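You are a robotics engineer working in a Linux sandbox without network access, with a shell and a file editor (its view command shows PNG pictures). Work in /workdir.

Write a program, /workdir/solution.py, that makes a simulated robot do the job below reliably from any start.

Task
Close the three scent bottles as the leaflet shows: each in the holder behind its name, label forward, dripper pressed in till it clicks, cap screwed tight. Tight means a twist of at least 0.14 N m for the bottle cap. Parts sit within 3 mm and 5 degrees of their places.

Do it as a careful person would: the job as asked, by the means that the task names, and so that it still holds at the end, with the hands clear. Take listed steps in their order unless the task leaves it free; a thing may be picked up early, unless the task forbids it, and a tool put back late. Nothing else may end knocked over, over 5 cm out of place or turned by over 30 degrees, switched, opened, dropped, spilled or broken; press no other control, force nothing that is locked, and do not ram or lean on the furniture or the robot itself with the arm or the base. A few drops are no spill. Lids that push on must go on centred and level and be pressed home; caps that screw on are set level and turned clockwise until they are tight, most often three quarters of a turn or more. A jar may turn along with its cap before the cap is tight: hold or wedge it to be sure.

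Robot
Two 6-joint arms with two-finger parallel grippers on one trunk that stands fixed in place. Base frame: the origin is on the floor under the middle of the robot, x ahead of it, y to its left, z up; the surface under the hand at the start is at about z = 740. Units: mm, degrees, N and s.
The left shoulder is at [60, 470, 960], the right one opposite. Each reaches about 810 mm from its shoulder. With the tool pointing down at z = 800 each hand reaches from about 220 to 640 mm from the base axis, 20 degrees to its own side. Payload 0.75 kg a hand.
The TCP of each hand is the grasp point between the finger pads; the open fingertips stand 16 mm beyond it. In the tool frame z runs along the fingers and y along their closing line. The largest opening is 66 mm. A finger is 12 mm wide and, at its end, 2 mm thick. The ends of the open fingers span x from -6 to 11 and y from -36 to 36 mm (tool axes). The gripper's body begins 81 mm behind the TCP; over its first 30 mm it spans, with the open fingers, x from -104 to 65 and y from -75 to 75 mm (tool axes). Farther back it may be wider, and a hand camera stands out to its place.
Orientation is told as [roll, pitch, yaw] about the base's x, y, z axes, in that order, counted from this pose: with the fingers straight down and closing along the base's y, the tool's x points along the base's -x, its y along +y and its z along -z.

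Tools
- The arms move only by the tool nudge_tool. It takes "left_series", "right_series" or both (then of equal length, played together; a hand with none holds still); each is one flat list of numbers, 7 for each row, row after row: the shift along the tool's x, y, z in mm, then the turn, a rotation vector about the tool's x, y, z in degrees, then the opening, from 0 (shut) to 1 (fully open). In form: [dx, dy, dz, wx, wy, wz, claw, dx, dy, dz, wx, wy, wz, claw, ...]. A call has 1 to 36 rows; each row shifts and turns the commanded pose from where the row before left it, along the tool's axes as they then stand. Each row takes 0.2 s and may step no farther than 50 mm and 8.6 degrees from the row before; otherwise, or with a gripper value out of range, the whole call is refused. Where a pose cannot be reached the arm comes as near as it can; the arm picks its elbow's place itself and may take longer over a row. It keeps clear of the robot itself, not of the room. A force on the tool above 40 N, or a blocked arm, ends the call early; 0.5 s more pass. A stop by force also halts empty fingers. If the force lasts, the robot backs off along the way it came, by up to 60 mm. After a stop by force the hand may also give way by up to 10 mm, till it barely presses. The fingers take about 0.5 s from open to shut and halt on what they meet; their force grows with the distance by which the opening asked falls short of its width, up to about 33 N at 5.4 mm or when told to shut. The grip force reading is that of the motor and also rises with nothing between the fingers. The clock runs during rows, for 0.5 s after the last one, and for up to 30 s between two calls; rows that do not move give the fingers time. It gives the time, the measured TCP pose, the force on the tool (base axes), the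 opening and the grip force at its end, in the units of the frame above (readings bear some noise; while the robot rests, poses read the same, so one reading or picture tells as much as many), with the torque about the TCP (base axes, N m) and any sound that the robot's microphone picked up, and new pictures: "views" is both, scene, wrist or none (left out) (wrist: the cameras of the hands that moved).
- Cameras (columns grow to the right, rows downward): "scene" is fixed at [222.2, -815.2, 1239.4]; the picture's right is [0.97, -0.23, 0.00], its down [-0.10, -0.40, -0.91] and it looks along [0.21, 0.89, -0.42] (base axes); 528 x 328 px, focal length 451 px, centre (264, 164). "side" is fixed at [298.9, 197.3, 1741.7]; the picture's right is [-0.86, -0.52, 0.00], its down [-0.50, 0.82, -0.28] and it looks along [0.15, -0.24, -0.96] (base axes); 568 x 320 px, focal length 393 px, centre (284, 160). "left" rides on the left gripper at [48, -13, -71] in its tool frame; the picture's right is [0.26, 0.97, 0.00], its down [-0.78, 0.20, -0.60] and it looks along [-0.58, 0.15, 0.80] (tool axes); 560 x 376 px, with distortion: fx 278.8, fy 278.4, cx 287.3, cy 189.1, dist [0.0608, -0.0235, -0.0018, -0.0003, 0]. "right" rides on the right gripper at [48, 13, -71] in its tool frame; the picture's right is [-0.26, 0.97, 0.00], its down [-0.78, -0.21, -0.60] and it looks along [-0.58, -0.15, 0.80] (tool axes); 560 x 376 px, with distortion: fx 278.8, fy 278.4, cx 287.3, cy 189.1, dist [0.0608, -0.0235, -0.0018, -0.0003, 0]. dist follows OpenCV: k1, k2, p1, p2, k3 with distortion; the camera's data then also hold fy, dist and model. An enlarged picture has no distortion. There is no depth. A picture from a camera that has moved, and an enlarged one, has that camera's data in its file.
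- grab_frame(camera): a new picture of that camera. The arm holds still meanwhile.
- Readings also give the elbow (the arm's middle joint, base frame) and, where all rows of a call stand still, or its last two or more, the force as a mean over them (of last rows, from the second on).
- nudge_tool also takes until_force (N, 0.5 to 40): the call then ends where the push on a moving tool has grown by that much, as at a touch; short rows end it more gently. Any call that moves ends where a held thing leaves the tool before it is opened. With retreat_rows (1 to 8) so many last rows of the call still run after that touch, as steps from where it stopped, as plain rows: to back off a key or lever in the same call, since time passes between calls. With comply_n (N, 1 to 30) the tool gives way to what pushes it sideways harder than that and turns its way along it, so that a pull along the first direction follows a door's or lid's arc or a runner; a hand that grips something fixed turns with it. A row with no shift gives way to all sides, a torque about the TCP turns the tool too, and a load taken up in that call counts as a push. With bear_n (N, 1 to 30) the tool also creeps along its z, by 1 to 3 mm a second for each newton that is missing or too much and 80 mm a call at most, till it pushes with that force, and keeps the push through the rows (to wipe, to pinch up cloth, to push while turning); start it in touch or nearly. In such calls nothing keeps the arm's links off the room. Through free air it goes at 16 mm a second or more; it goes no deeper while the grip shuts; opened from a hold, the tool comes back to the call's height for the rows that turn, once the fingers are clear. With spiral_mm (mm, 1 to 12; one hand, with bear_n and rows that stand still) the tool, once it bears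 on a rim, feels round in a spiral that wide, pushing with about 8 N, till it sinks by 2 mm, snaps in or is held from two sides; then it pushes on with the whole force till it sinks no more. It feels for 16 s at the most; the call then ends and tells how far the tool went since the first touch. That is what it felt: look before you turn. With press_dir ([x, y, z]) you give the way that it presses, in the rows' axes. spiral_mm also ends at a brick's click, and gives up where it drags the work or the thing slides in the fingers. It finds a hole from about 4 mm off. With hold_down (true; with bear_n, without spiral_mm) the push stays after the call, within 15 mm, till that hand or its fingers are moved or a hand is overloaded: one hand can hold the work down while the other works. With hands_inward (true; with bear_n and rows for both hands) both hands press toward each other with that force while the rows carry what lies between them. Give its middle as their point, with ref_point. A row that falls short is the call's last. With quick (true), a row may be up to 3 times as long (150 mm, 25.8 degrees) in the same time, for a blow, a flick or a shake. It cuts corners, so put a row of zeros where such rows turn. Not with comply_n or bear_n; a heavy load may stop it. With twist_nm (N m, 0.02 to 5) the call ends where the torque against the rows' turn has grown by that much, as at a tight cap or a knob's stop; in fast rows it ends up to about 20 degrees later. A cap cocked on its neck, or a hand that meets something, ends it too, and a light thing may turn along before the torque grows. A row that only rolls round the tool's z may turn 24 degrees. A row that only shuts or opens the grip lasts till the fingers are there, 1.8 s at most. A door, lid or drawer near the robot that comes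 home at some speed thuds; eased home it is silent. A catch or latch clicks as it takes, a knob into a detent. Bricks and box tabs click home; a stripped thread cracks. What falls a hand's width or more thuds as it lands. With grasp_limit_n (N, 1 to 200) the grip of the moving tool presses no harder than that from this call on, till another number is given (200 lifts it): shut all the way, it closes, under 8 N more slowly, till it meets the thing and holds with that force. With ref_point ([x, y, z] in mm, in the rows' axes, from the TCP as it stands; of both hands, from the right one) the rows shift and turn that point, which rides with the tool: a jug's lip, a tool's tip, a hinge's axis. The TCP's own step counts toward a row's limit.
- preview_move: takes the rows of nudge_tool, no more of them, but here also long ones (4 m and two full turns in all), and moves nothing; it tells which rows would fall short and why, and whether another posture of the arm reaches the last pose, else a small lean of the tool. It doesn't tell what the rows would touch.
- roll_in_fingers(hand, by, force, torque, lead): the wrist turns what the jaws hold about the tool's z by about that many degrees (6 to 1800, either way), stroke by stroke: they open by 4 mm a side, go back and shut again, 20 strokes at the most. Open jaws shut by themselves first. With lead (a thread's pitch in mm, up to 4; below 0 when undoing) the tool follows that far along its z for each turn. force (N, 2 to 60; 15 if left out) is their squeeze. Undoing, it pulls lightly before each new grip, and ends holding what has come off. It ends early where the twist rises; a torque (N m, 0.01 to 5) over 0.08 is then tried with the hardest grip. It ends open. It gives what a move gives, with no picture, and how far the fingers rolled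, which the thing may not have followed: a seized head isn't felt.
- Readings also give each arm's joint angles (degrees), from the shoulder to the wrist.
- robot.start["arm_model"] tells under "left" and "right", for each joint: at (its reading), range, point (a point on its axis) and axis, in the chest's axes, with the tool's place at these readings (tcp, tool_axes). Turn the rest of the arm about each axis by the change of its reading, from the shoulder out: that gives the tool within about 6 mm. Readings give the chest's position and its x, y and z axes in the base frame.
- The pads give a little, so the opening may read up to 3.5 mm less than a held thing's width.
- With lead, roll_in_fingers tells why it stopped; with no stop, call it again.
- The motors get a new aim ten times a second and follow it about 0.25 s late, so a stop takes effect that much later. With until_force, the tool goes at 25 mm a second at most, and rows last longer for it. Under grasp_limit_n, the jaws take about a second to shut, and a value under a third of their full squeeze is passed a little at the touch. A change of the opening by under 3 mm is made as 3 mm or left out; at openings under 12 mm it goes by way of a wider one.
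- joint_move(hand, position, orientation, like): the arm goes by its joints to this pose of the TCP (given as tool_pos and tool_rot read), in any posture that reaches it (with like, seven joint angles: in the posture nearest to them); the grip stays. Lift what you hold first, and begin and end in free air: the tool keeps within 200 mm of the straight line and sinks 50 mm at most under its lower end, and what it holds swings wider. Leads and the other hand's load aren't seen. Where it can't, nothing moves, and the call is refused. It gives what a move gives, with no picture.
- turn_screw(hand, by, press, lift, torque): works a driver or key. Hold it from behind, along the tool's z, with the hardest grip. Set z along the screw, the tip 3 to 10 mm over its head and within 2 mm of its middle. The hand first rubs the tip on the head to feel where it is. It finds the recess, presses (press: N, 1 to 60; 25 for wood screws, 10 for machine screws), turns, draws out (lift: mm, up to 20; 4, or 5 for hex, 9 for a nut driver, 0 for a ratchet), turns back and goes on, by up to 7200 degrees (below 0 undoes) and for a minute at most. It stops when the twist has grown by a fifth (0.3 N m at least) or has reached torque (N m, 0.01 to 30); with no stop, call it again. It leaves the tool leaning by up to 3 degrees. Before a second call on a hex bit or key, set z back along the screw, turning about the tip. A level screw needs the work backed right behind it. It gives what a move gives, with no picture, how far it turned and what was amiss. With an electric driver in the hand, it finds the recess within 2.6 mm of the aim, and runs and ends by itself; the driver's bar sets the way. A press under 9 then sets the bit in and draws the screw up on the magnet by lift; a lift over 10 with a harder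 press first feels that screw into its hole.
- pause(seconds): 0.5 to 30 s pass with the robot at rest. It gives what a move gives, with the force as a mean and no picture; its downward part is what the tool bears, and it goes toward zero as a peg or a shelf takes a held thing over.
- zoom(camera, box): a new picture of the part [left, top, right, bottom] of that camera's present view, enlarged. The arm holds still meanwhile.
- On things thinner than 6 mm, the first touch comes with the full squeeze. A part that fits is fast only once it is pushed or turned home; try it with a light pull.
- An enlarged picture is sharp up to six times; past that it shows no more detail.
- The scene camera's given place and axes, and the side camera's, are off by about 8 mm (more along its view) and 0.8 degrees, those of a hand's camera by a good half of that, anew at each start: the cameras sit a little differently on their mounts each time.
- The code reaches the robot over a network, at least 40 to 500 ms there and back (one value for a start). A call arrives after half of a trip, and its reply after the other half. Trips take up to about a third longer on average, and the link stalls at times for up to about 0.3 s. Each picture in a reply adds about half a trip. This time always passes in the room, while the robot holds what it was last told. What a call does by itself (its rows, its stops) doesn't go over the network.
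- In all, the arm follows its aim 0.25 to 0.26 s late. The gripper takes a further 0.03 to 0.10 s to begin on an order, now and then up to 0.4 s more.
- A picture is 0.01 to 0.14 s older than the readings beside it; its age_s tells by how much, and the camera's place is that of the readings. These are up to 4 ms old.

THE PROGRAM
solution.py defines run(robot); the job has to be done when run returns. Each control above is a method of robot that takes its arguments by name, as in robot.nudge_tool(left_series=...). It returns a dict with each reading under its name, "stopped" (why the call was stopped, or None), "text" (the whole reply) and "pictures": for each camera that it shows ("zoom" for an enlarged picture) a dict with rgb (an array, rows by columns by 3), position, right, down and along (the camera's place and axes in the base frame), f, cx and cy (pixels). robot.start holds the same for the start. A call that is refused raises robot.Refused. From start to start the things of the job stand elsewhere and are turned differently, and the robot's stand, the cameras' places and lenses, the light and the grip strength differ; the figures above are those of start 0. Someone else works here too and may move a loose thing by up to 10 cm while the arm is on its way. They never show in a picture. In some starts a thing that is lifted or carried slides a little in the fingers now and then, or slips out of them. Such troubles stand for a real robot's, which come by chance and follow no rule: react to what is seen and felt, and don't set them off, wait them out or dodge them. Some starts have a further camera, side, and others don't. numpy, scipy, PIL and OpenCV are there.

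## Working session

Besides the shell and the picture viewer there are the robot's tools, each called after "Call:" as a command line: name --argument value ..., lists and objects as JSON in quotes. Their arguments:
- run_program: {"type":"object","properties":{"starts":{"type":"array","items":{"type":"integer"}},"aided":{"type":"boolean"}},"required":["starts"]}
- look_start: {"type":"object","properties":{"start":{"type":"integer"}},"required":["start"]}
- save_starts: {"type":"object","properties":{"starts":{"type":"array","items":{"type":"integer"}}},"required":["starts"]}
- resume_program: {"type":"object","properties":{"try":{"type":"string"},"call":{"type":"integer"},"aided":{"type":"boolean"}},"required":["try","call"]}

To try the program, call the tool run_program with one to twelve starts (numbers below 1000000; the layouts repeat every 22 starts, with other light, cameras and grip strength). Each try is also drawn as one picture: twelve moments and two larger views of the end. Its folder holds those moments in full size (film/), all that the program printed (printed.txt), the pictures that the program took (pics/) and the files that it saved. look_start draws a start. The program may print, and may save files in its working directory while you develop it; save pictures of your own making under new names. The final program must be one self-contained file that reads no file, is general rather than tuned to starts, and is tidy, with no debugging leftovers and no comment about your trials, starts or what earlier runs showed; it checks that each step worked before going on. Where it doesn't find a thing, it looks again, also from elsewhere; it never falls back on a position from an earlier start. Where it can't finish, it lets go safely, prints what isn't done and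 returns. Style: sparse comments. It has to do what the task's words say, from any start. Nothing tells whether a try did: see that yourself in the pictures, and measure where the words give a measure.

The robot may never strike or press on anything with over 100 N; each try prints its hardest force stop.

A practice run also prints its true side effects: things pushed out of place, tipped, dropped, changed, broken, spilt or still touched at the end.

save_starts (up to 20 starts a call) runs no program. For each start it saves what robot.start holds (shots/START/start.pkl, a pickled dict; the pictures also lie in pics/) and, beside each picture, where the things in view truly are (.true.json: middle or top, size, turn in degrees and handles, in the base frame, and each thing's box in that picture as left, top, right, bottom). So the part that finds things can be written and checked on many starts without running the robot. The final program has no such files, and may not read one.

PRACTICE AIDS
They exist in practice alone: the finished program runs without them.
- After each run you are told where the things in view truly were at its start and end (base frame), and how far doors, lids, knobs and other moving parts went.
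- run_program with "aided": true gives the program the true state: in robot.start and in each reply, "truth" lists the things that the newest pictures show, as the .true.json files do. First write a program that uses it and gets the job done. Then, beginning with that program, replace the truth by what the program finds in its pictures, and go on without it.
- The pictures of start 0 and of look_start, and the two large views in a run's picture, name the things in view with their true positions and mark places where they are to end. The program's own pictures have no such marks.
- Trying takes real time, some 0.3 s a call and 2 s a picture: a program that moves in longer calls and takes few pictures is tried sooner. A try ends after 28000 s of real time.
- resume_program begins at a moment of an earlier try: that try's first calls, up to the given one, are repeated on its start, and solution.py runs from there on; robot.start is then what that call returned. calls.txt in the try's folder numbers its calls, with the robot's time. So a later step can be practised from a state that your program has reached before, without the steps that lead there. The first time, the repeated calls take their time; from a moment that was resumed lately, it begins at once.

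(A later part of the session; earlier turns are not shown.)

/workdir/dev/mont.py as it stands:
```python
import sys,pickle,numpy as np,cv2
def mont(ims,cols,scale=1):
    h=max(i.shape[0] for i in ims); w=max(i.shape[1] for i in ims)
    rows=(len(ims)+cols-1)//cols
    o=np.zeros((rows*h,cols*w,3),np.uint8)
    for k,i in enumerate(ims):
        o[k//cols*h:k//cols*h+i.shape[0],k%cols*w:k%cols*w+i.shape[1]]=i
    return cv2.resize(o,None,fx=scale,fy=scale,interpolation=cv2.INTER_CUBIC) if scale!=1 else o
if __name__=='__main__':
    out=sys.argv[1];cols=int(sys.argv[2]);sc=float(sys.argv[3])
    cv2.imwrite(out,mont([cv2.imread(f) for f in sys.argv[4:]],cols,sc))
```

```bash
cd /workdir; grep -vE "settled|lower|CHECK|stroke " runs/018_start44/notes.txt | cut -c1-175 | sed 's/  */ /g' | head -120
```

```text
[91s #82] calibration [0.5 0.3 0.5 0.7 0.6 0.6 0.5 0.2 0.4 0.6 0.4 0.5 0.8 0.8 0.4 0.7] [539.44 -33.01 740. ] 0.04
[131s #107] bottle [351. 122.]0.79 [540. 190.]0.75 [631. 68.]0.77 [ 529. -397.]0.21!
[131s #107] dripper [346. -71.]0.80 [406. -28.]0.79 [ 491. -240.]0.85 [729. -27.]0.06! [728. -53.]0.07! [702. 411.]0.26! [728. 21.]0.11!
[131s #107] cap [ 555. -215.]0.99 [ 508. -286.]0.99 [ 389. -217.]0.98 [ 659. -317.]0.19! [ 539. -474.]0.12! [ 612. -291.]0.05!
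[131s #107] label [0. 0. 0. 0.] [0. 0.44 0. 0.13] [0. 0.]
[131s #107] label [0. 0.93 0. 0. ] [0.49 0.55 0. 0.55] [0.92 0.43]
[131s #107] label [0.89 0. 0. 0. ] [0.33 0.39 0.06 0.51] [0.49 0.55]
[131s #107] MOVE bottle [539.52 189.83 740.53] yaw 12.96 lean [0. 0.] 0.54 left -12.04 30.0 [539.39 38.99 748.5 ] yaw 0.04 lean [0. 0.] 0
[140s #110] look bottle [542.22 190.28 739.26] yaw 12.93 lean [0. 0.] moved [ 2.7 0.45 -1.27] 0.83 189
[142s #112] label [0.96 0. 0. 0. ] [1.09 0.39 0.06 0.51] [0.62 0.71]
[147s #116] look bottle [540.33 190.75 740. ] yaw 12.94 lean [0. 0.] moved [-1.89 0.47 0.73] 0.98 120
[150s #119] look bottle [540.36 190.86 740.28] yaw 13.04 lean [0. 0.] moved [0.03 0.11 0.28] 0.91 161
[158s #129] grip bottle [541.51 189.71 741.11] yaw 13.12 lean [-0.54 0.11] slid [0.9 0.15 0.61] 0.97 129 20.2 27.9
[161s #132] grip bottle [538.88 188.04 750.9 ] yaw 13.05 lean [0.13 0.12] slid [ 0.14 -0.04 0.04] 0.97 128 20.2 28.0
[168s #135] grip bottle [538.51 36.62 782.04] yaw -0.25 lean [0.34 0.12] slid [ 0.21 -0.34 -0.16] 0.91 127 20.2 28.0
[177s #146] grip bottle [539.33 39.05 775.43] yaw -0.19 lean [-0.1 -0.29] slid [ 0.12 -0.04 -0. ] 0.9 127 20.2 28.0
[186s #152] inserted bottle -0.72
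[189s #156] look bottle [539.89 39.16 747.97] yaw -1.71 lean [0. 0.] moved [0.5 0.17 0.19] 0.93 162
[189s #156] seated [ 0.5 0.17 -0.53] yaw -1.75 lean [0. 0.]
[189s #156] MOVE bottle [351.43 121.81 738.3 ] yaw 26.09 lean [0. 0.] 0.7 right 66.09 30.0 [ 539.49 -105.01 748.5 ] yaw 0.04 lean [0. 0.] 2
[201s #161] look bottle [353.07 123.53 736.25] yaw 26.55 lean [0. 0.] moved [ 1.65 1.72 -2.05] 0.86 144
[203s #163] label [0.93 0. 0. 0. ] [0.56 0.57 0. 0.13] [-0.64 -0.72]
[208s #167] look bottle [351.56 122.17 737.19] yaw 26.42 lean [0. 0.] moved [-1.51 -1.36 0.94] 0.84 132
[211s #170] look bottle [352.25 122.55 737.24] yaw 25.10 lean [0. 0.] moved [0.69 0.38 0.05] 0.74 172
[219s #180] look bottle [352.13 122.66 737.05] yaw 24.95 lean [0. 0.] moved [-0.12 0.11 -0.19] 0.78 164
[221s #183] grip bottle [352.91 122.46 737.36] yaw 26.61 lean [-0.12 -0.04] slid [0.3 0.04 0.5 ] 0.95 136 20.4 28.0
[224s #186] grip bottle [354.36 119.24 745.11] yaw 26.48 lean [-0.16 0.95] slid [-0.04 0.11 0.01] 0.96 137 20.4 27.2
[234s #189] grip bottle [ 537.02 -106.78 775.89] yaw 0.23 lean [0.85 0.78] slid [-0.2 -0.1 -0.03] 0.94 136 20.4 28.0
[246s #204] grip bottle [ 539.73 -105.22 776.37] yaw 0.08 lean [0.27 0.11] slid [-0.17 -0.07 0. ] 0.92 136 20.4 28.5
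[259s #213] inserted bottle -0.45
[262s #217] look bottle [ 539.06 -105.38 748.4 ] yaw -1.16 lean [0. 0.] moved [-0.43 -0.37 0.35] 0.84 155
[262s #217] seated [-0.43 -0.37 -0.1 ] yaw -1.20 lean [0. 0.]
[262s #217] MOVE bottle [631.44 67.66 742.44] yaw 80.73 lean [0. 0.] 6.12 left -44.27 40.0 [415. 36.99 740. ] yaw 30.00 lean [0. 0.] None
[276s #222] look bottle [631.99 68.24 741.76] yaw 77.33 lean [0. 0.] moved [ 0.55 0.58 -0.68] 0.87 117
[280s #226] look bottle [632.49 67.98 741.87] yaw 79.56 lean [0. 0.] moved [ 0.51 -0.27 0.11] 0.73 134
[292s #241] look bottle [632.62 67.47 741.61] yaw 81.07 lean [0. 0.] moved [ 0.12 -0.51 -0.27] 0.77 132
[295s #244] grip bottle [632.36 68.26 742.69] yaw 78.81 lean [-0.37 -0.38] slid [0.09 1.55 0.57] 0.86 98 19.7 27.9
[298s #247] grip bottle [629.09 69.98 747.75] yaw 78.21 lean [ 0.4 -1.14] slid [-0.15 0.18 0.02] 0.83 98 19.7 28.0
[308s #251] grip bottle [413.68 36.72 754.34] yaw 30.13 lean [-0.01 -0.06] slid [-0.12 -0.22 0.04] 0.97 98 19.7 27.4
[319s #261] look bottle [411.14 30.02 738.27] yaw 33.61 lean [0. 0.] moved [-2.28 -3.22 -0.5 ] 0.83 130
[319s #261] MOVE bottle [411.14 30.02 738.27] yaw 33.61 lean [0. 0.] 0.62 right 78.61 30.0 [539.44 -33.01 748.5 ] yaw 0.04 lean [0. 0.] 1
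[332s #267] look bottle [411.76 32.54 737.86] yaw 29.75 lean [0. 0.] moved [ 0.62 2.52 -0.41] 0.78 184
[333s #269] label [0.96 0. 0. 0. ] [0.96 0.25 0.55 0.49] [1.03 0.48]
[338s #273] look bottle [411.11 31.68 738.19] yaw 29.77 lean [0. 0.] moved [-0.65 -0.86 0.33] 0.88 126
[342s #276] look bottle [411.55 31.47 738.25] yaw 29.32 lean [0. 0.] moved [ 0.44 -0.21 0.06] 0.81 167
[344s #279] grip bottle [412.47 31.5 738.28] yaw 28.94 lean [-0.1 0.29] slid [ 0.45 0.02 -0.07] 0.99 138 19.9 27.6
[347s #282] grip bottle [412.34 27.37 741.26] yaw 28.64 lean [0.1 1.31] slid [0.03 0.44 0. ] 1.0 139 19.9 28.0
[354s #285] grip bottle [539.2 -34.22 782.65] yaw 0.30 lean [0.25 0.51] slid [-0.56 -0.05 0.14] 0.93 138 19.9 28.5
[362s #294] grip bottle [539.56 -32.93 776.4 ] yaw -0.20 lean [0.48 0.11] slid [-0.01 0.03 -0.01] 0.96 138 19.9 28.5
[373s #301] inserted bottle -0.17
[376s #305] look bottle [538.77 -33.44 748.56] yaw -0.66 lean [0. 0.] moved [-0.67 -0.43 0.23] 0.84 156
[376s #305] seated [-0.67 -0.43 0.06] yaw -0.70 lean [0. 0.]
[376s #305] MOVE dripper [345.67 -70.71 738.44] yaw 0.00 lean [0. 0.] 0.28 left -25.0 30.0 [539.89 39.16 831.97] yaw -15.00 lean [0. 0.] 0
[392s #311] look dripper [346.13 -70.75 737.74] yaw 0.00 lean [0. 0.] moved [ 0.46 -0.05 -0.7 ] 0.96 83
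[395s #314] look dripper [346.19 -70.84 737.71] yaw 0.00 lean [0. 0.] moved [ 0.06 -0.09 -0.03] 0.89 87
[404s #326] grip dripper [346.13 -72.6 739.02] yaw 0.10 lean [-1.22 0.37] slid [0.45 0.05 1.03] 0.94 54 19.1 28.2
[408s #329] grip dripper [345.8 -70.79 750.45] yaw 0.22 lean [-1.56 -0.23] slid [ 0.17 0.01 -0.07] 0.84 54 19.1 28.0
[418s #333] grip dripper [536.39 35.6 858.33] yaw -15.02 lean [ 0.17 -0.06] slid [-0.12 0.07 0.01] 0.94 50 19.1 27.9 [538.93 39.36 748.11] 0.97
[423s #338] grip dripper [538.63 39.55 847.27] yaw -15.40 lean [ 0.04 -0.02] slid [-0.17 0.1 0.15] 0.92 50 19.1 27.7 [538.67 39.34 748.38] 0.91
[428s #341] inserted dripper 11.22
[431s #344] grip dripper [537.05 37.01 856.83] yaw -15.45 lean [-1.74 1.48] slid [ 0.43 -0.46 0.83] 0.91 47 19.1 27.7 [538.78 39.12 748.28] 0.93
[443s #358] grip dripper [539.37 39.11 850.83] yaw -15.18 lean [ 0.25 -0.34] slid [-0.07 -0.01 -0.04] 0.98 46 19.1 27.2 [538.86 39.42 748.27] 0.92
[451s #369] grip dripper [538.27 39.03 846.57] yaw -15.31 lean [ 0.29 -0.29] slid [-0.08 0.03 0.06] 0.98 46 19.1 28.2 [538.94 39.41 748.23] 0.87
[464s #376] inserted dripper 11.09
[467s #379] grip dripper [537.97 34.92 862.81] yaw -15.20 lean [-2.2 2.4] slid [ 0.81 -0.75 1.25] 0.93 45 18.9 27.8 [539.3 39.09 748.24] 0.95
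[473s #385] grip dripper [540.81 39.2 849.57] yaw -15.39 lean [0.39 0.01] slid [-0.29 0.14 0.23] 0.98 42 18.9 28.2 [539.19 39.15 748.24] 0.88
[480s #389] inserted dripper 11.73
[483s #392] grip dripper [537.88 36.25 856.01] yaw -15.15 lean [-0.9 1.03] slid [ 0.31 -0.21 0.67] 0.97 41 18.9 27.5 [539.09 38.86 748.21] 0.91
[497s #409] grip dripper [536.91 38.25 849.42] yaw -15.48 lean [ 0.22 -0.42] slid [-0.01 0.02 -0.04] 0.97 40 18.9 28.0 [538.89 39.11 748.14] 0.86
[510s #425] grip dripper [537.26 40.08 848.55] yaw -15.26 lean [ 0.45 -0.2 ] slid [-0.02 -0.01 0.05] 0.97 40 18.9 27.9 [539.06 39.11 748.1 ] 0.88
[522s #441] grip dripper [537.8 39.19 851.14] yaw -15.28 lean [-0.03 0.04] slid [-0.05 0.01 0.04] 0.95 40 18.9 28.0 [539.18 39.04 748.3 ] 0.88
[531s #446] inserted dripper 11.14
[534s #449] grip dripper [535.98 35.76 854.19] yaw -15.41 lean [-0.48 0.43] slid [ 0.19 -0.13 0.9 ] 0.96 38 18.9 28.1 [539.22 38.94 748.02] 0.87
[545s #462] grip dripper [539.64 39.47 852.66] yaw -15.34 lean [ 0.12 -0.03] slid [ 0.02 -0.02 -0.02] 0.94 39 18.9 28.7 [538.5 39.89 748.11] 0.88
[556s #476] grip dripper [538.88 41.12 849.65] yaw -15.01 lean [ 0.09 -0.08] slid [ 0. -0.01 0.01] 0.95 39 18.9 27.5 [538.01 39.53 748.17] 0.86
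[562s #484] grip dripper [537.95 41.28 849.05] yaw -15.43 lean [ 0.37 -0.52] slid [-0.07 0.08 0.03] 0.96 39 18.9 28.1 [538.13 39.7 748.33] 0.84
[570s #489] inserted dripper 2.4
[571s #490] press 6 [-0.05 -0.43 3.15] [-6.8 7.9 9.4] 
[572s #491] press 12 [-0.85 -0.14 2.7 ] [-1.1 2.9 15.4] 
[573s #492] press 18 [-1.33 -0.04 2.49] [ 19.6 -15.3 26.6] 
[574s #493] TEXT nudge_tool ['stopped in row 3 (left hand): the force on the tool passed its limit at 40 N (the readings are from after the stop); the commanded pose is now th
[577s #497] gauge dripper 85.37 [538.3 38.92 833.96] yaw -15.00 lean [-0.22 0.11] [ 0.19 -0.65 0.25] 0.94 38 0.78
[584s #503] gauge dripper 85.34 [538.25 38.85 833.82] yaw -15.00 lean [-0.37 0.08] [-0.07 -0.16 -0.1 ] 0.95 45 0.94
[589s #507] gauge dripper 85.38 [538.32 38.8 833.95] yaw -15.00 lean [-0.31 0.05] [ 0.09 -0.03 0.09] 0.96 31 0.88
[601s #523] gauge dripper 85.29 [538.41 38.73 834.06] yaw -15.00 lean [-0.47 0.06] [ 0.09 -0.09 0.19] 0.95 47 0.96
[608s #528] press 6 [-1.03 0.47 0.43] [ 9.4 -7.1 16.3] 
[609s #529] TEXT nudge_tool ['heard: snap']
[609s #529] press 12 [-2.41 1.28 0.21] [ 2.8 -4.1 19.4] snap
[612s #533] gauge dripper 84.85 [542.09 40.32 833.35] yaw -15.00 lean [0.56 0.55] [ 3.65 1.51 -0.27] 0.88 44 0.52
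[612s #533] MOVE dripper [ 490.71 -240.09 740.44] yaw 0.00 lean [0. 0.] 0.32 right -35.0 25.0 [ 539.06 -105.38 832.4 ] yaw 55.00 lean [0. 0.] 2
[626s #539] look dripper [ 490.25 -240.63 740.64] yaw 0.00 lean [0. 0.] moved [-0.47 -0.54 0.2 ] 0.99 71
[631s #543] look dripper [ 490.18 -240.86 740.52] yaw 0.00 lean [0. 0.] moved [-0.06 -0.23 -0.12] 0.94 75
[640s #555] grip dripper [ 490.79 -240.7 741.02] yaw -0.03 lean [-0.99 0.81] slid [ 0.25 -0.24 0.41] 1.0 47 18.9 27.9
[644s #558] grip dripper [ 488.86 -240.45 752.82] yaw -0.01 lean [-0.56 0.85] slid [ 0.02 -0.01 -0.03] 0.99 46 18.9 27.7
[652s #561] grip dripper [ 535.41 -103.5 857.03] yaw 55.39 lean [1.34 0.27] slid [ 0.01 0.04 -0.24] 0.8 47 18.9 28.0 [ 539.44 -105.09 747.52] 0.94
[666s #578] grip dripper [ 539.54 -103.97 849.19] yaw 55.28 lean [0.45 0.16] slid [-0.04 -0. 0.01] 0.89 47 18.9 28.0 [ 539.25 -105.23 747.27] 0.95
[677s #592] grip dripper [ 539.91 -105.03 849. ] yaw 55.29 lean [0.17 0.35] slid [ 0.01 -0. -0.02] 0.79 47 18.9 28.9 [ 539.44 -105.34 747.28] 0.96
[685s #597] inserted dripper 8.11
[688s #600] grip dripper [ 541.98 -104.67 850.43] yaw 55.87 lean [-6.34 -1.6 ] slid [4.59 1.43 1.39] 0.75 39 18.9 27.9 [ 540.04 -104.62 747.21] 0.9
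[696s #606] grip dripper [ 541.1 -104.26 847.49] yaw 55.20 lean [0.57 0.09] slid [ 0.44 0.04 -0.46] 0.81 36 18.9 27.7 [ 539.64 -104.57 747.04] 0.86
[705s #618] grip dripper [ 539.86 -104.14 845.73] yaw 55.09 lean [0.24 0.36] slid [ 0.07 -0.01 -0.1 ] 0.8 36 18.9 27.9 [ 539.71 -104.79 747.06] 0.82
[722s #629] inserted dripper 1.41
[723s #630] press 6 [ 0.78 -0.14 1.68] [14.2 9.8 14.9] 
[724s #631] TEXT nudge_tool ['heard: snap']
[724s #631] press 12 [-1.51 -0.69 1.45] [ 1.7 -0.3 16.4] snap
[725s #632] TEXT nudge_tool ['heard: pop']
[726s #633] TEXT nudge_tool ['heard: snap']
[727s #635] gauge dripper 85.16 [ 539.5 -104.73 832.11] yaw 55.00 lean [-0.08 -0.05] [-0.16 -0.08 -0.1 ] 0.78 39 0.82
[733s #640] gauge dripper 84.96 [ 539.28 -104.86 832.33] yaw 55.00 lean [-0.16 0.07] [-0.17 -0.2 0.42] 0.83 49 0.59
[736s #643] gauge dripper 85.01 [ 539.22 -104.91 832.46] yaw 55.00 lean [-0.3 0.04] [-0.09 -0.08 0.09] 0.88 42 0.64
[751s #659] press 6 [ 1.23 -0.3 0.62] [ 9.9 8.1 10.9] 
[752s #660] press 12 [ 1.2 -1.08 1.02] [ 5.5 1.9 10.3] 
[754s #661] TEXT nudge_tool ['stopped in row 3 (right hand): the force on the tool passed its limit at 40 N (the readings are from after the stop); the commanded pose is now t
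[754s #662] TEXT nudge_tool ['stopped in row 1 (right hand): the held thing left the tool; the commanded pose is now the measured one']
[757s #665] gauge dripper 85.03 [ 539.31 -105.4 832.37] yaw 55.00 lean [-0.28 0.08] [ 0.12 -0.49 -0.12] 0.92 44 0.61
[762s #670] gauge dripper 84.89 [ 539.57 -105.43 832.11] yaw 55.00 lean [-0.26 0.19] [ 0.24 0. -0.12] 0.84 44 0.66
[766s #674] gauge dripper 84.97 [ 539.47 -105.43 832.29] yaw 55.01 lean [-0.33 0.15] [-0.12 0.01 0.1 ] 0.96 40 0.62
[778s #689] gauge dripper 85.06 [ 539.55 -105.42 832.29] yaw 55.01 lean [-0.3 0.05] [ 0.1 -0.02 -0.09] 0.9 42 0.64
[782s #691] press 6 [ 0.43 -1.32 -0.38] [ 5.2 3.9 16.1] 
[784s #692] press 12 [-0.41 -0.62 -0.54] [10.1 6. 20.7] 
```

```bash
cd /workdir && grep -E "lower|inserted" runs/018_start44/notes.txt | cut -c1-175 | sed 's/  */ /g' | sed -n 1,75p | awk '{printf "%s%s", $0, (NR%2?" | ":"\n")}'; echo; grep -E "stroke|TROUBLE|inserted cap" runs/018_start44/notes.txt | cut -c1-175 | sed 's/  */ /g'
```

```text
[179s #147] lower [ 1.07 -0.38 -19.24] 0 [ 0.7 -1.5 3.7] | [180s #148] lower [ 1.62 -1.09 -9.81] 0 [ 2.5 -1.6 1.9]
[182s #149] lower [ 2.52 -2.2 -0.32] 0 [-4.9 5.7 2.2] | [183s #150] lower [ 0.52 -0.88 0.43] 0 [-4. 5.5 6.2]
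[184s #151] lower [-0.95 0.31 0.6 ] 1 [ 5.2 -6. 10.9] | [186s #152] lower [-0.03 0.6 0.72] 2 [ 4.4 -2.9 11.6]
[186s #152] inserted bottle -0.72 | [247s #205] lower [ -0.45 0.62 -21.34] 0 [-0.2 -0.7 3.4]
[249s #206] lower [ -1.85 -0.97 -19.05] 0 [ 2.4 -0.4 9.2] | [251s #207] lower [ -3.19 -1.79 -19.05] 1 [ 0.5 -0.5 10.5]
[252s #208] lower [ 6.28 5.73 -3.97] 0 [-1.7 -0.1 1.5] | [254s #209] lower [-0.09 1. 0.25] 0 [-9.8 -8.7 3.2]
[256s #210] lower [-2.21 -0.81 -0.36] 1 [-0.8 -1.2 8.1] | [257s #211] lower [0.22 0.82 0.46] 0 [ 9.4 6.3 12.7]
[258s #212] lower [-0.16 0.56 0.36] 1 [-3.3 -2. 7.3] | [259s #213] lower [-0.61 0.57 0.45] 2 [ 3.9 3.7 12.1]
[259s #213] inserted bottle -0.45 | [312s #254] lower [-0.17 2.75 -1.04] 0 [ 3.4 -2.3 3.5]
[313s #255] lower [0.58 1.79 1.22] 0 [-4.7 4.8 4.3] | [314s #256] lower [1.33 3.9 1.02] 1 [-5.9 4.3 2.4]
[316s #257] lower [1.58 3.75 1.23] 2 [ 0.1 -2. 8.8] | [364s #295] lower [ 0.1 -0.95 -21.55] 0 [12.2 9.3 -0.9]
[365s #296] lower [ -1.96 -1.51 -18.61] 0 [1.8 1.5 9.4] | [367s #297] lower [ -3.6 -3.19 -19.08] 1 [ 6.8 4.9 12.3]
[368s #298] lower [ 4.33 6.09 -3.83] 0 [-1.9 -1. 3.1] | [370s #299] lower [-1.8 -0.94 0.07] 0 [ 5. 2.9 12.6]
[372s #300] lower [-1. -0.23 -0.14] 1 [-12.4 -9.2 1.1] | [373s #301] lower [-1.11 -0.24 0.17] 2 [ 3.9 2.6 13. ]
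[373s #301] inserted bottle -0.17 | [425s #339] lower [ -0.34 2.8 -12.37] 0 [ 4.5 -2.4 7.2]
[426s #340] lower [ -0.56 3.97 -11.78] 1 [-2.6 4. 7. ] | [428s #341] lower [ 0.31 3.4 -11.22] 2 [ 9. -6.4 12.9]
[428s #341] inserted dripper 11.22 | [453s #370] lower [ -0.56 3.25 -12.02] 0 [ 11.5 -10.3 9.6]
[455s #371] lower [ 0.77 3.27 -12.27] 1 [-12.1 11.5 4.6] | [457s #372] lower [ 0.21 3.23 -11.58] 0 [ 4.3 -2.7 14.4]
[458s #373] lower [ 0.62 3. -11.73] 1 [-4.3 5.2 7.1] | [460s #374] lower [ 0.5 3.36 -11.04] 0 [-5.3 6. 10.9]
[462s #375] lower [ 0.13 3.76 -11.53] 1 [ 0.1 -0.3 10.8] | [464s #376] lower [ 2.69 3.08 -11.09] 2 [-3.2 4.7 12. ]
[464s #376] inserted dripper 11.09 | [475s #386] lower [ 0.81 1.95 -12.9 ] 0 [10.1 -8.5 -0.8]
[476s #387] lower [ 0.07 4.26 -12.09] 0 [ 8.2 -7.6 10.5] | [478s #388] lower [ 0.56 4.42 -12.01] 1 [ 9.2 -9.4 12.1]
[480s #389] lower [ 0.91 4.06 -11.73] 2 [ 6.5 -4.9 14.4] | [480s #389] inserted dripper 11.73
[524s #442] lower [ 1.43 1.06 -12.47] 0 [ 4. -2.9 7. ] | [525s #443] lower [ 0.43 3.92 -12.34] 1 [ 1.2 -2.8 15.4]
[527s #444] lower [ 2.11 3.21 -11.72] 0 [-10.7 11.6 8.9] | [529s #445] lower [ -0.09 4.06 -11.55] 1 [ 2.2 -1.9 9.6]
[531s #446] lower [ 0.57 3.83 -11.14] 2 [-0.9 1. 11.5] | [531s #446] inserted dripper 11.14
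[563s #485] lower [ 1.1 0.7 -9.93] 0 [ 18.4 -18.1 -1.3] | [565s #486] lower [ 0.29 0.98 -4.06] 0 [ 4.1 -3.9 4.2]
[566s #487] lower [ 0.32 2.82 -2.8 ] 0 [-4. 3.2 6.8] | [568s #488] lower [ 0.32 1.57 -2.5 ] 1 [-10.9 10.1 5.1]
[570s #489] lower [ 0.31 1.48 -2.4 ] 2 [ 1.2 0.4 10.1] | [570s #489] inserted dripper 2.4
[679s #593] lower [ -2.13 -0.8 -14.01] 0 [9.6 7.3 5.5] | [680s #594] lower [ -2.61 -2.22 -14.18] 1 [ 3.5 0.9 10.5]
[682s #595] lower [ 3.34 0.42 -7.53] 0 [ 1. -0.7 10.5] | [684s #596] lower [-1.36 -0.53 -8.7 ] 1 [-8.4 -6.4 7.8]
[685s #597] lower [ 0.7 -0.29 -8.11] 2 [-6.9 -7.2 11.1] | [685s #597] inserted dripper 8.11
[707s #619] lower [ 0.64 0.05 -7.51] 0 [14.1 10.4 -0.1] | [708s #620] lower [-1.85 0.04 -7.45] 1 [-4.6 -4.3 8.3]
[710s #621] lower [-0.52 -0.1 -6.78] 0 [-3.9 -4.4 12.9] | [712s #622] lower [-1.71 0. -6.91] 1 [ 0.2 -0.3 11. ]
[713s #623] lower [-0.19 -0.3 -6.1 ] 0 [-6.9 -6.9 8.9] | [715s #624] lower [-1.04 -0.64 -5.81] 1 [-5.8 -5.3 6.4]
[716s #625] lower [ 0.12 -0.44 -1.48] 0 [ 3.3 1.7 10.8] | [718s #626] lower [-0.04 -0.49 -1.7 ] 1 [-13.5 -10.3 2. ]
[719s #627] lower [-1.94 -0.65 -0.68] 0 [12.9 7.9 14. ] | [720s #628] lower [ 0.62 -0.77 -1.59] 1 [-11.9 -10.3 1.5]
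[722s #629] lower [ 0.69 -0.82 -1.41] 2 [-5.6 -4.7 7.3] | 
[915s #830] TROUBLE a dripper is not on its bottle
[1122s #1004] TROUBLE a dripper is not on its bottle
[1239s #1081] inserted cap 0.94
[1241s #1083] strokes 2.65 right 25.0 75.0 75
[1263s #1100] stroke 89.2 0.04 [11, 11, 7, 11, 3, 8, 9, 7, 16] 28.6 27.7 [-0.71 -0.96 -0.33]
[1282s #1115] stroke 88.5 0.01 [12, 11, 7, 8, 2, 3, 7, 3, 11] 28.6 27.6 [-0.63 -0.27 -0.11]
[1300s #1130] stroke 87.78 0.04 [10, 7, 11, 4, 0, 6, 6, 10, 12] 28.6 27.9 [-1.26 -0.67 -0.2 ]
[1318s #1145] stroke 86.79 0.03 [11, 7, 7, 3, 4, 10, 9, 9, 11] 28.6 27.1 [-0.81 -0.94 -0.12]
[1336s #1160] stroke 86.35 0.03 [9, 3, 7, 6, 1, 8, 1, 12, 11] 28.3 27.8 [-0.33 -1.07 -0.33]
[1354s #1175] stroke 85.76 0.03 [11, 12, 7, 3, 3, 2, 8, 3, 11] 28.1 28.4 [-0.04 -0.25 -0.22]
[1375s #1193] stroke 85.1 0.05 [12, 12, 8, 7, 1, 6, 5, 14, 10] 27.9 28.4 [-0.32 -0.04 -0.64]
[1394s #1210] stroke 84.25 0.03 [14, 11, 8, 7, 4, 3, 6, 8, 10] 27.9 28.0 [-0.53 -0.16 -0.49]
[1413s #1225] stroke 83.44 0.02 [12, 11, 8, 9, 2, 3, 7, 1, 10] 27.7 28.5 [-0.16 0.31 -0.38]
[1430s #1240] stroke 82.8 0.24 [11, 9, 9, 8, 4, 14, 25, 32] 27.7 28.0 [-0.59 -0.07 -0.34]
[1439s #1247] stroke 82.09 0.29 [41] 29.0 28.7 [-0.87 -0.29 -0.11]
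[1451s #1256] TROUBLE a cap is not where it was
[1561s #1337] inserted cap -0.61
[1563s #1339] strokes 4.49 right 35.0 80.0 75
[1594s #1368] stroke 89.05 0.05 [17, 12, 10, 11, 2, 7, 9, 12, 17] 28.1 27.9 [-1.42 -1.07 -0.27]
[1613s #1383] stroke 88.28 0.02 [17, 13, 13, 10, 1, 8, 8, 10, 15] 28.1 27.9 [-1.24 -0.76 -0.14]
[1632s #1398] stroke 87.65 0.03 [17, 14, 11, 7, 5, 6, 7, 14, 14] 27.9 27.9 [-0.25 -1.72 -0. ]
[1650s #1413] stroke 86.84 0.04 [15, 12, 10, 7, 2, 6, 9, 16, 16] 27.9 27.8 [-0.6 -0.48 -0.18]
[1668s #1428] stroke 86.26 0.02 [14, 14, 11, 8, -2, 9, 11, 14, 16] 27.7 28.1 [-0.78 -1.36 -0.06]
[1687s #1443] stroke 85.46 0.04 [16, 16, 10, 6, 5, 8, 10, 12, 15] 27.7 28.1 [-0.12 -0.8 -0.25]
[1705s #1458] stroke 84.78 0.05 [18, 15, 12, 8, 5, 9, 8, 17, 15] 27.7 28.0 [ 0.08 -1.23 -0.13]
[1723s #1473] stroke 84.01 0.04 [19, 13, 14, 5, 3, 6, 11, 16, 19] 27.7 27.8 [-0.28 -0.89 -0.32]
[1741s #1488] stroke 83.3 0.03 [13, 11, 12, 7, 4, 5, 12, 10, 15] 27.7 28.4 [-0.29 -1.09 -0.17]
[1760s #1503] stroke 82.63 0.49 [20, 11, 14, 6, 7, 15, 28, 36, 64] 28.1 28.0 [-1.07 -0.69 -0. ]
[1768s #1510] stroke 82.09 0.42 [59] 28.8 28.5 [-0.62 -0.96 -0.05]
[1836s #1566] inserted cap -0.24
[1838s #1568] strokes 3.83 left 35.0 355.0 75
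[1872s #1592] stroke 89.16 0.03 [14, 15, 13, 9, 0, 9, 11, 13, 11] 28.8 27.9 [0.84 1.11 0.28]
[1894s #1612] stroke 88.42 0.04 [17, 11, 12, 12, 2, 7, 6, 12, 12] 28.8 28.3 [0.65 0.46 0.27]
[1914s #1630] stroke 87.71 0.05 [16, 11, 12, 7, 4, 3, 11, 17, 13] 28.6 27.8 [0.6 0.17 0.09]
[1935s #1649] stroke 87.0 0.03 [18, 14, 9, 11, 4, 8, 8, 12, 14] 28.3 27.4 [-0.76 0.37 0.16]
[1957s #1669] stroke 86.31 0.03 [14, 14, 15, 4, 4, 7, 9, 10, 15] 28.1 28.1 [0.46 1.58 0. ]
[1978s #1687] stroke 85.56 0.07 [15, 14, 12, 11, 11, 4, 10, 14, 17] 27.9 28.2 [-0.05 0.73 0.35]
[1998s #1705] stroke 84.87 0.03 [15, 13, 11, 9, 4, 6, 10, 15, 14] 27.7 27.9 [ 0.37 0.45 -0.19]
[2019s #1724] stroke 84.18 0.02 [17, 14, 10, 6, 6, 8, 9, 8, 12] 27.7 27.7 [-0.04 -0.04 0.29]
[2041s #1744] stroke 83.42 0.06 [21, 16, 13, 9, 7, 7, 5, 12, 16] 27.7 28.9 [-0.14 -0.49 0.17]
[2067s #1769] stroke 82.7 0.63 [17, 14, 11, 12, 10, 24, 30, 75] 27.9 28.3 [-0.19 -0.53 -0.32]
[2082s #1785] stroke 82.19 0.28 [43] 29.0 28.2 [ 0.44 0.3 -0.55]
```

```bash
cd /workdir && grep -E "stroke|TROUBLE|inserted|press|heard|gauge dripper" runs/018_start45/notes.txt | cut -c1-150 | sed 's/  */ /g' | head -70
```

```text
[227s #150] inserted bottle -0.72
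[298s #200] inserted bottle 0.08
[432s #293] inserted bottle -0.67
[508s #346] inserted dripper 1.16
[510s #347] press 6 [-0.08 0.07 2.16] [ 2.2 2.7 11. ] 
[511s #348] TEXT nudge_tool ['heard: snap']
[511s #348] press 12 [-0.37 -0.89 1.31] [14. 13. 16.8] snap
[515s #352] gauge dripper 84.49 [539.98 -60.79 831.74] yaw 70.00 lean [-0.26 -0.12] [ 0.07 0.12 -0.4 ] 0.88 37 0.89
[577s #392] TEXT nudge_tool ['heard: snap']
[580s #394] inserted dripper 0.84
[584s #398] gauge dripper 84.48 [ 538.79 -205.32 832.05] yaw -90.00 lean [-0.12 0.07] [-0.48 -0.5 0.16] 0.82 36 0.92
[642s #438] inserted dripper 1.39
[643s #439] press 6 [-0.16 0.06 2.25] [ 5.1 3.6 15.9] 
[645s #440] TEXT nudge_tool ['heard: snap']
[645s #440] press 12 [-1.53 -0.01 0.96] [ 3.8 0.2 19.2] snap
[648s #444] gauge dripper 84.47 [ 539.42 -132.79 831.66] yaw 15.00 lean [-0.22 -0.01] [-0.36 -0.14 -0.18] 0.79 36 0.88
[711s #483] inserted cap 13.32
[737s #502] inserted cap -0.01
[740s #504] strokes 2.52 right 25.0 90.0 90
[771s #523] stroke 90.13 0.0 [10, 11, 9, 11, 12, 10, 3, 4, 6, 9, 8] 28.8 32.8 [-0.96 0.1 -0.28]
[795s #540] stroke 89.31 0.01 [10, 12, 8, 10, 11, 3, 4, 6, 5, 8, 11] 27.7 33.4 [-0.76 0.35 -0.41]
[820s #557] stroke 88.39 0.04 [14, 10, 13, 10, 9, 7, 8, 1, 2, 3, 9] 28.4 32.5 [-1.05 -0.06 -0.22]
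[845s #574] stroke 87.5 0.05 [15, 13, 10, 12, 7, 4, -1, 3, 10, 9, 12] 28.4 33.0 [-0.2 0.28 -0.19]
[870s #591] stroke 86.67 0.06 [18, 13, 14, 11, 10, 5, 5, 0, 4, 7, 8] 28.1 32.9 [-0.6 0.13 -0.22]
[895s #608] stroke 85.84 0.02 [12, 12, 13, 9, 7, 7, -3, 1, 4, 7, 9] 28.8 33.0 [-1.1 -0.43 -0.07]
[920s #625] stroke 84.92 0.02 [12, 12, 10, 8, 9, 8, 2, 2, 5, 10, 10] 27.7 32.8 [-0.56 -0.55 -0.26]
[946s #642] stroke 84.06 0.03 [11, 12, 14, 13, 12, 5, 5, 4, 6, 10, 11] 28.8 33.0 [-1.45 0.08 0.09]
[959s #651] stroke 83.28 0.22 [23, 32, 34] 28.1 33.0 [-0.65 -0.69 -0.16]
[972s #659] stroke 83.1 0.25 [27, 37] 27.7 29.9 [-1.45 -1.19 -0.62]
[984s #667] stroke 83.0 0.27 [30, 39] 27.7 32.8 [-0.78 -1.84 -0.47]
[996s #675] stroke 83.0 0.24 [21, 36] 27.7 33.1 [-0.86 -0.22 0.2 ]
[1008s #683] stroke 83.04 0.23 [13, 35] 27.7 32.9 [-0.18 -0.07 0.08]
[1022s #694] TROUBLE a cap does not go down on its thread
[1074s #724] strokes 2.51 right 20.0 85.0 90
[1102s #741] stroke 82.51 0.39 [14, 51] 27.7 33.1 [-0.86 -1.44 -0.41]
[1121s #756] stroke 82.48 0.38 [25, 50] 27.7 33.7 [-0.5 -1.71 -0.48]
[1139s #772] stroke 82.44 0.28 [12, 40] 27.7 29.1 [-0.08 -1.27 -0.3 ]
[1162s #792] stroke 82.29 0.35 [24, 47] 27.7 33.3 [-0.9 -0.85 -0.18]
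[1181s #808] stroke 82.31 0.29 [18, 41] 27.7 33.1 [-0.57 -1.67 -0.2 ]
[1200s #825] stroke 82.31 0.28 [21, 40] 27.7 32.8 [-0.62 -1.87 -1.25]
[1283s #887] inserted cap 0.53
[1286s #889] strokes 2.4 right 15.0 85.0 90
[1316s #909] stroke 89.92 0.0 [10, 9, 7, 6, 5, 4, -1, -1, 3, 2, 3] 28.8 33.1 [-0.84 -1.01 0.17]
[1345s #930] stroke 89.07 0.02 [13, 8, 8, 4, 7, 4, 1, 5, -1, 4, 4] 27.7 33.0 [-1.24 -0.77 0.13]
[1374s #951] stroke 87.7 0.06 [5, 11, 7, 7, 8, 2, 3, 3, 3, 4, 10] 28.8 32.7 [-1.2 -0.19 -0.48]
[1399s #968] stroke 86.82 0.05 [8, 9, 9, 12, 7, 4, 3, 1, 3, 4, 6] 27.7 33.1 [-0.12 -1.34 0.18]
[1430s #991] stroke 85.97 0.03 [10, 8, 8, 4, 8, 7, 2, 0, 3, 6, 9] 28.8 33.2 [-1.44 0.26 -0.29]
[1456s #1009] stroke 85.02 0.03 [10, 10, 8, 6, 6, 7, 3, 1, -1, 5, 4] 27.7 33.0 [-0.52 -1.46 0.3 ]
[1487s #1032] stroke 84.43 0.04 [12, 13, 9, 8, 6, 5, 4, 0, 3, 5, 5] 28.4 33.0 [-0.3 -1.44 -0.56]
[1512s #1049] stroke 83.42 0.09 [10, 8, 8, 6, 5, 5, 4, 6, 3, 12, 14] 28.4 32.6 [-0.39 -0.41 -0.15]
[1526s #1058] stroke 82.48 0.29 [27, 30, 37] 27.7 33.4 [-1.4 -1.18 -0.27]
[1535s #1065] stroke 82.37 0.24 [34] 28.8 33.3 [-1.42 -1.31 -0.12]
[1544s #1072] stroke 82.33 0.26 [36] 28.8 33.0 [-1.6 -1.09 -0.32]
[1554s #1079] stroke 82.53 0.27 [37] 28.8 32.5 [-1.42 -1.37 -0.42]
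[1564s #1086] stroke 82.45 0.27 [37] 28.8 33.1 [-1.4 -1.06 -0.12]
[1573s #1093] stroke 82.48 0.26 [36] 28.8 33.6 [-0.98 -1.28 0.11]
[1583s #1100] stroke 82.48 0.28 [38] 28.8 33.1 [-0.55 -1.7 0.39]
[1592s #1107] stroke 82.37 0.27 [37] 28.8 33.3 [-1.21 -1.43 -0.03]
[1601s #1114] stroke 82.57 0.26 [36] 28.8 32.9 [-2.05 -1.76 0.14]
[1608s #1119] TROUBLE a cap does not go down on its thread
[1659s #1148] strokes 2.41 right 20.0 85.0 90
[1684s #1163] stroke 82.57 0.29 [41] 28.8 32.7 [-1.6 -1.1 -0.18]
[1694s #1170] stroke 82.48 0.22 [34] 28.8 32.6 [-0.74 -2.08 0.46]
[1707s #1179] stroke 82.48 0.3 [33, 20, 42] 27.7 33.3 [-0.62 -3.91 -0.26]
[1716s #1186] stroke 82.74 0.23 [35] 28.8 33.0 [-0.77 -1.42 -0.2 ]
[1726s #1193] stroke 82.6 0.25 [37] 28.8 33.2 [-1.37 -1.6 -0.53]
[1740s #1202] stroke 82.75 0.33 [33, 20, 45] 27.7 30.7 [-1.93 -2.88 -0.18]
[1753s #1211] stroke 82.66 0.22 [34] 28.8 32.8 [-1.05 -0.47 -0.31]
[1760s #1216] TROUBLE a cap does not go down on its thread
[1810s #1245] strokes 2.41 right 20.0 110.0 90
```

```bash
cd /workdir/runs/018_start44 && grep -B3 TROUBLE notes.txt | cut -c1-170 | sed 's/  */ /g'; python3 ../../dev/mont.py /tmp/m.png 3 0.8 v0497.jpg v0533.jpg v0830.jpg v1004.jpg v1256.jpg v1245.jpg 2>&1 | tail -1 || ls v12*; grep -E "lower" ../018_start45/notes.txt | sed -n 18,48p | cut -c1-60 | sed 's/  */ /g' | awk '{printf "%s%s", $0, (NR%3?" | ":"\n")}'
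```

```text
[910s #825] press 24 [-1.59 -0.24 0.31] [ 8.5 8.1 31. ] 
[911s #826] press 30 [-2.08 -0.99 0.52] [10.3 8.5 36. ] 
[915s #830] gauge dripper 85.08 [ 541.74 -107.75 833.02] yaw 55.02 lean [0.02 0.04] [ 2.49 -2.08 0.58] 0.37 41 0.75
[915s #830] TROUBLE a dripper is not on its bottle
--
[1119s #1000] TEXT nudge_tool ['heard: snap']
[1119s #1000] press 18 [-0.68 -3.33 -0.61] [11.1 10.6 23.4] snap
[1122s #1004] gauge dripper 87.18 [537.22 -31.79 836.12] yaw 40.01 lean [0.08 0. ] [-1.49 1.62 0.33] 0.22 44 0.51
[1122s #1004] TROUBLE a dripper is not on its bottle
--
[1444s #1252] CHECKPOINT
[1444s #1252] MOVE cap [ 388.72 -216.47 739.18] yaw 0.00 lean [0. 0.] 0.95 right 100.0 30.0 [539.04 -33.45 837.63] yaw -50.00 lean [0. 0.] 1
[1451s #1256] look cap [ 387.17 -215.57 739.27] yaw 0.00 lean [0. 0.] moved [-1.54 0.9 0.09] 0.02 137
[1451s #1256] TROUBLE a cap is not where it was
[426s #289] lower [-0.96 -1.66 -8.4 ] 0 [3.4 2.8 3. ] | [427s #290] lower [-0.79 0.34 -2.22] 0 [4.1 1.7 2.8] | [429s #291] lower [-1.09 -0.04 0.4 ] 0 [-0.6 -1.1 6. ]
[430s #292] lower [-0.9 0.28 0.38] 1 [-13.4 -8.5 2. ] | [432s #293] lower [-1. 0.52 0.67] 2 [ 1.4 1.3 11.8] | [501s #342] lower [ 0.26 -0.8 -9.77] 0 [15. 12.1 -1.4]
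[503s #343] lower [-0.78 -1.54 -4.71] 0 [3.6 4.9 2.7] | [505s #344] lower [-2.11 -0.59 -1.58] 0 [0.6 0.9 7.5] | [507s #345] lower [-0.22 -1.15 -1.67] 1 [-3.4 -2.6 4.5]
[508s #346] lower [ 0.18 -0.16 -1.16] 2 [-5.4 -3.7 9. ] | [570s #388] lower [ 0.56 -0.32 -10.49] 0 [3.3 2.2 4.7] | [572s #389] lower [-0.04 -0.51 -4.56] 0 [2.4 2.7 3.7]
[574s #390] lower [-1.64 -0.62 -2.29] 0 [ 4.2 3.5 10.1] | [575s #391] lower [-1.64 -0.7 -2.18] 1 [ 3.3 3. 11.2] | [577s #392] lower [ 0.29 -0.82 -0.75] 0 [10.7 7.5 13.2]
[578s #393] lower [ 0.25 -0.77 -0.96] 1 [-7.2 -4.7 3.3] | [580s #394] lower [ 0.78 -0.58 -0.84] 2 [-9.5 -5. 5.3] | [635s #434] lower [ -0.41 0.04 -11.4 ] 0 [4.2 4.6 2.9]
[636s #435] lower [ 0.18 0.69 -3.8 ] 0 [4.1 2. 3. ] | [638s #436] lower [-1.22 -0.21 -2.1 ] 0 [3.5 3.1 9.9] | [640s #437] lower [-2.17 -0.62 -1.97] 1 [-3. -2.2 10.7]
[642s #438] lower [ 0.3 -0.47 -1.39] 2 [ 3. 1.7 13.9] | [705s #480] lower [ -0.87 -1.05 -14.79] 0 [3.3 4.5 8.1] | [707s #481] lower [ -1.73 -1.66 -13.97] 0 [ 6. 5.3 11. ]
[709s #482] lower [ -2.01 -1.31 -13.67] 1 [ 1.3 2.3 12. ] | [711s #483] lower [ -1.81 0.41 -13.32] 2 [ 3.6 1.9 16. ] | [727s #496] lower [ -0.73 -0.14 -19.11] 0 [3. 3. 4.6]
[729s #497] lower [ 0.4 0.96 -12.12] 0 [2.8 2.2 3.4] | [730s #498] lower [-0.63 0.09 -8.25] 0 [-7.9 -6.6 2.7] | [732s #499] lower [-1.38 -1.71 -7.78] 1 [-3.1 -2.8 10.1]
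[734s #500] lower [ 0.73 0.27 -0.95] 0 [3.6 3.8 8.4] | 
```

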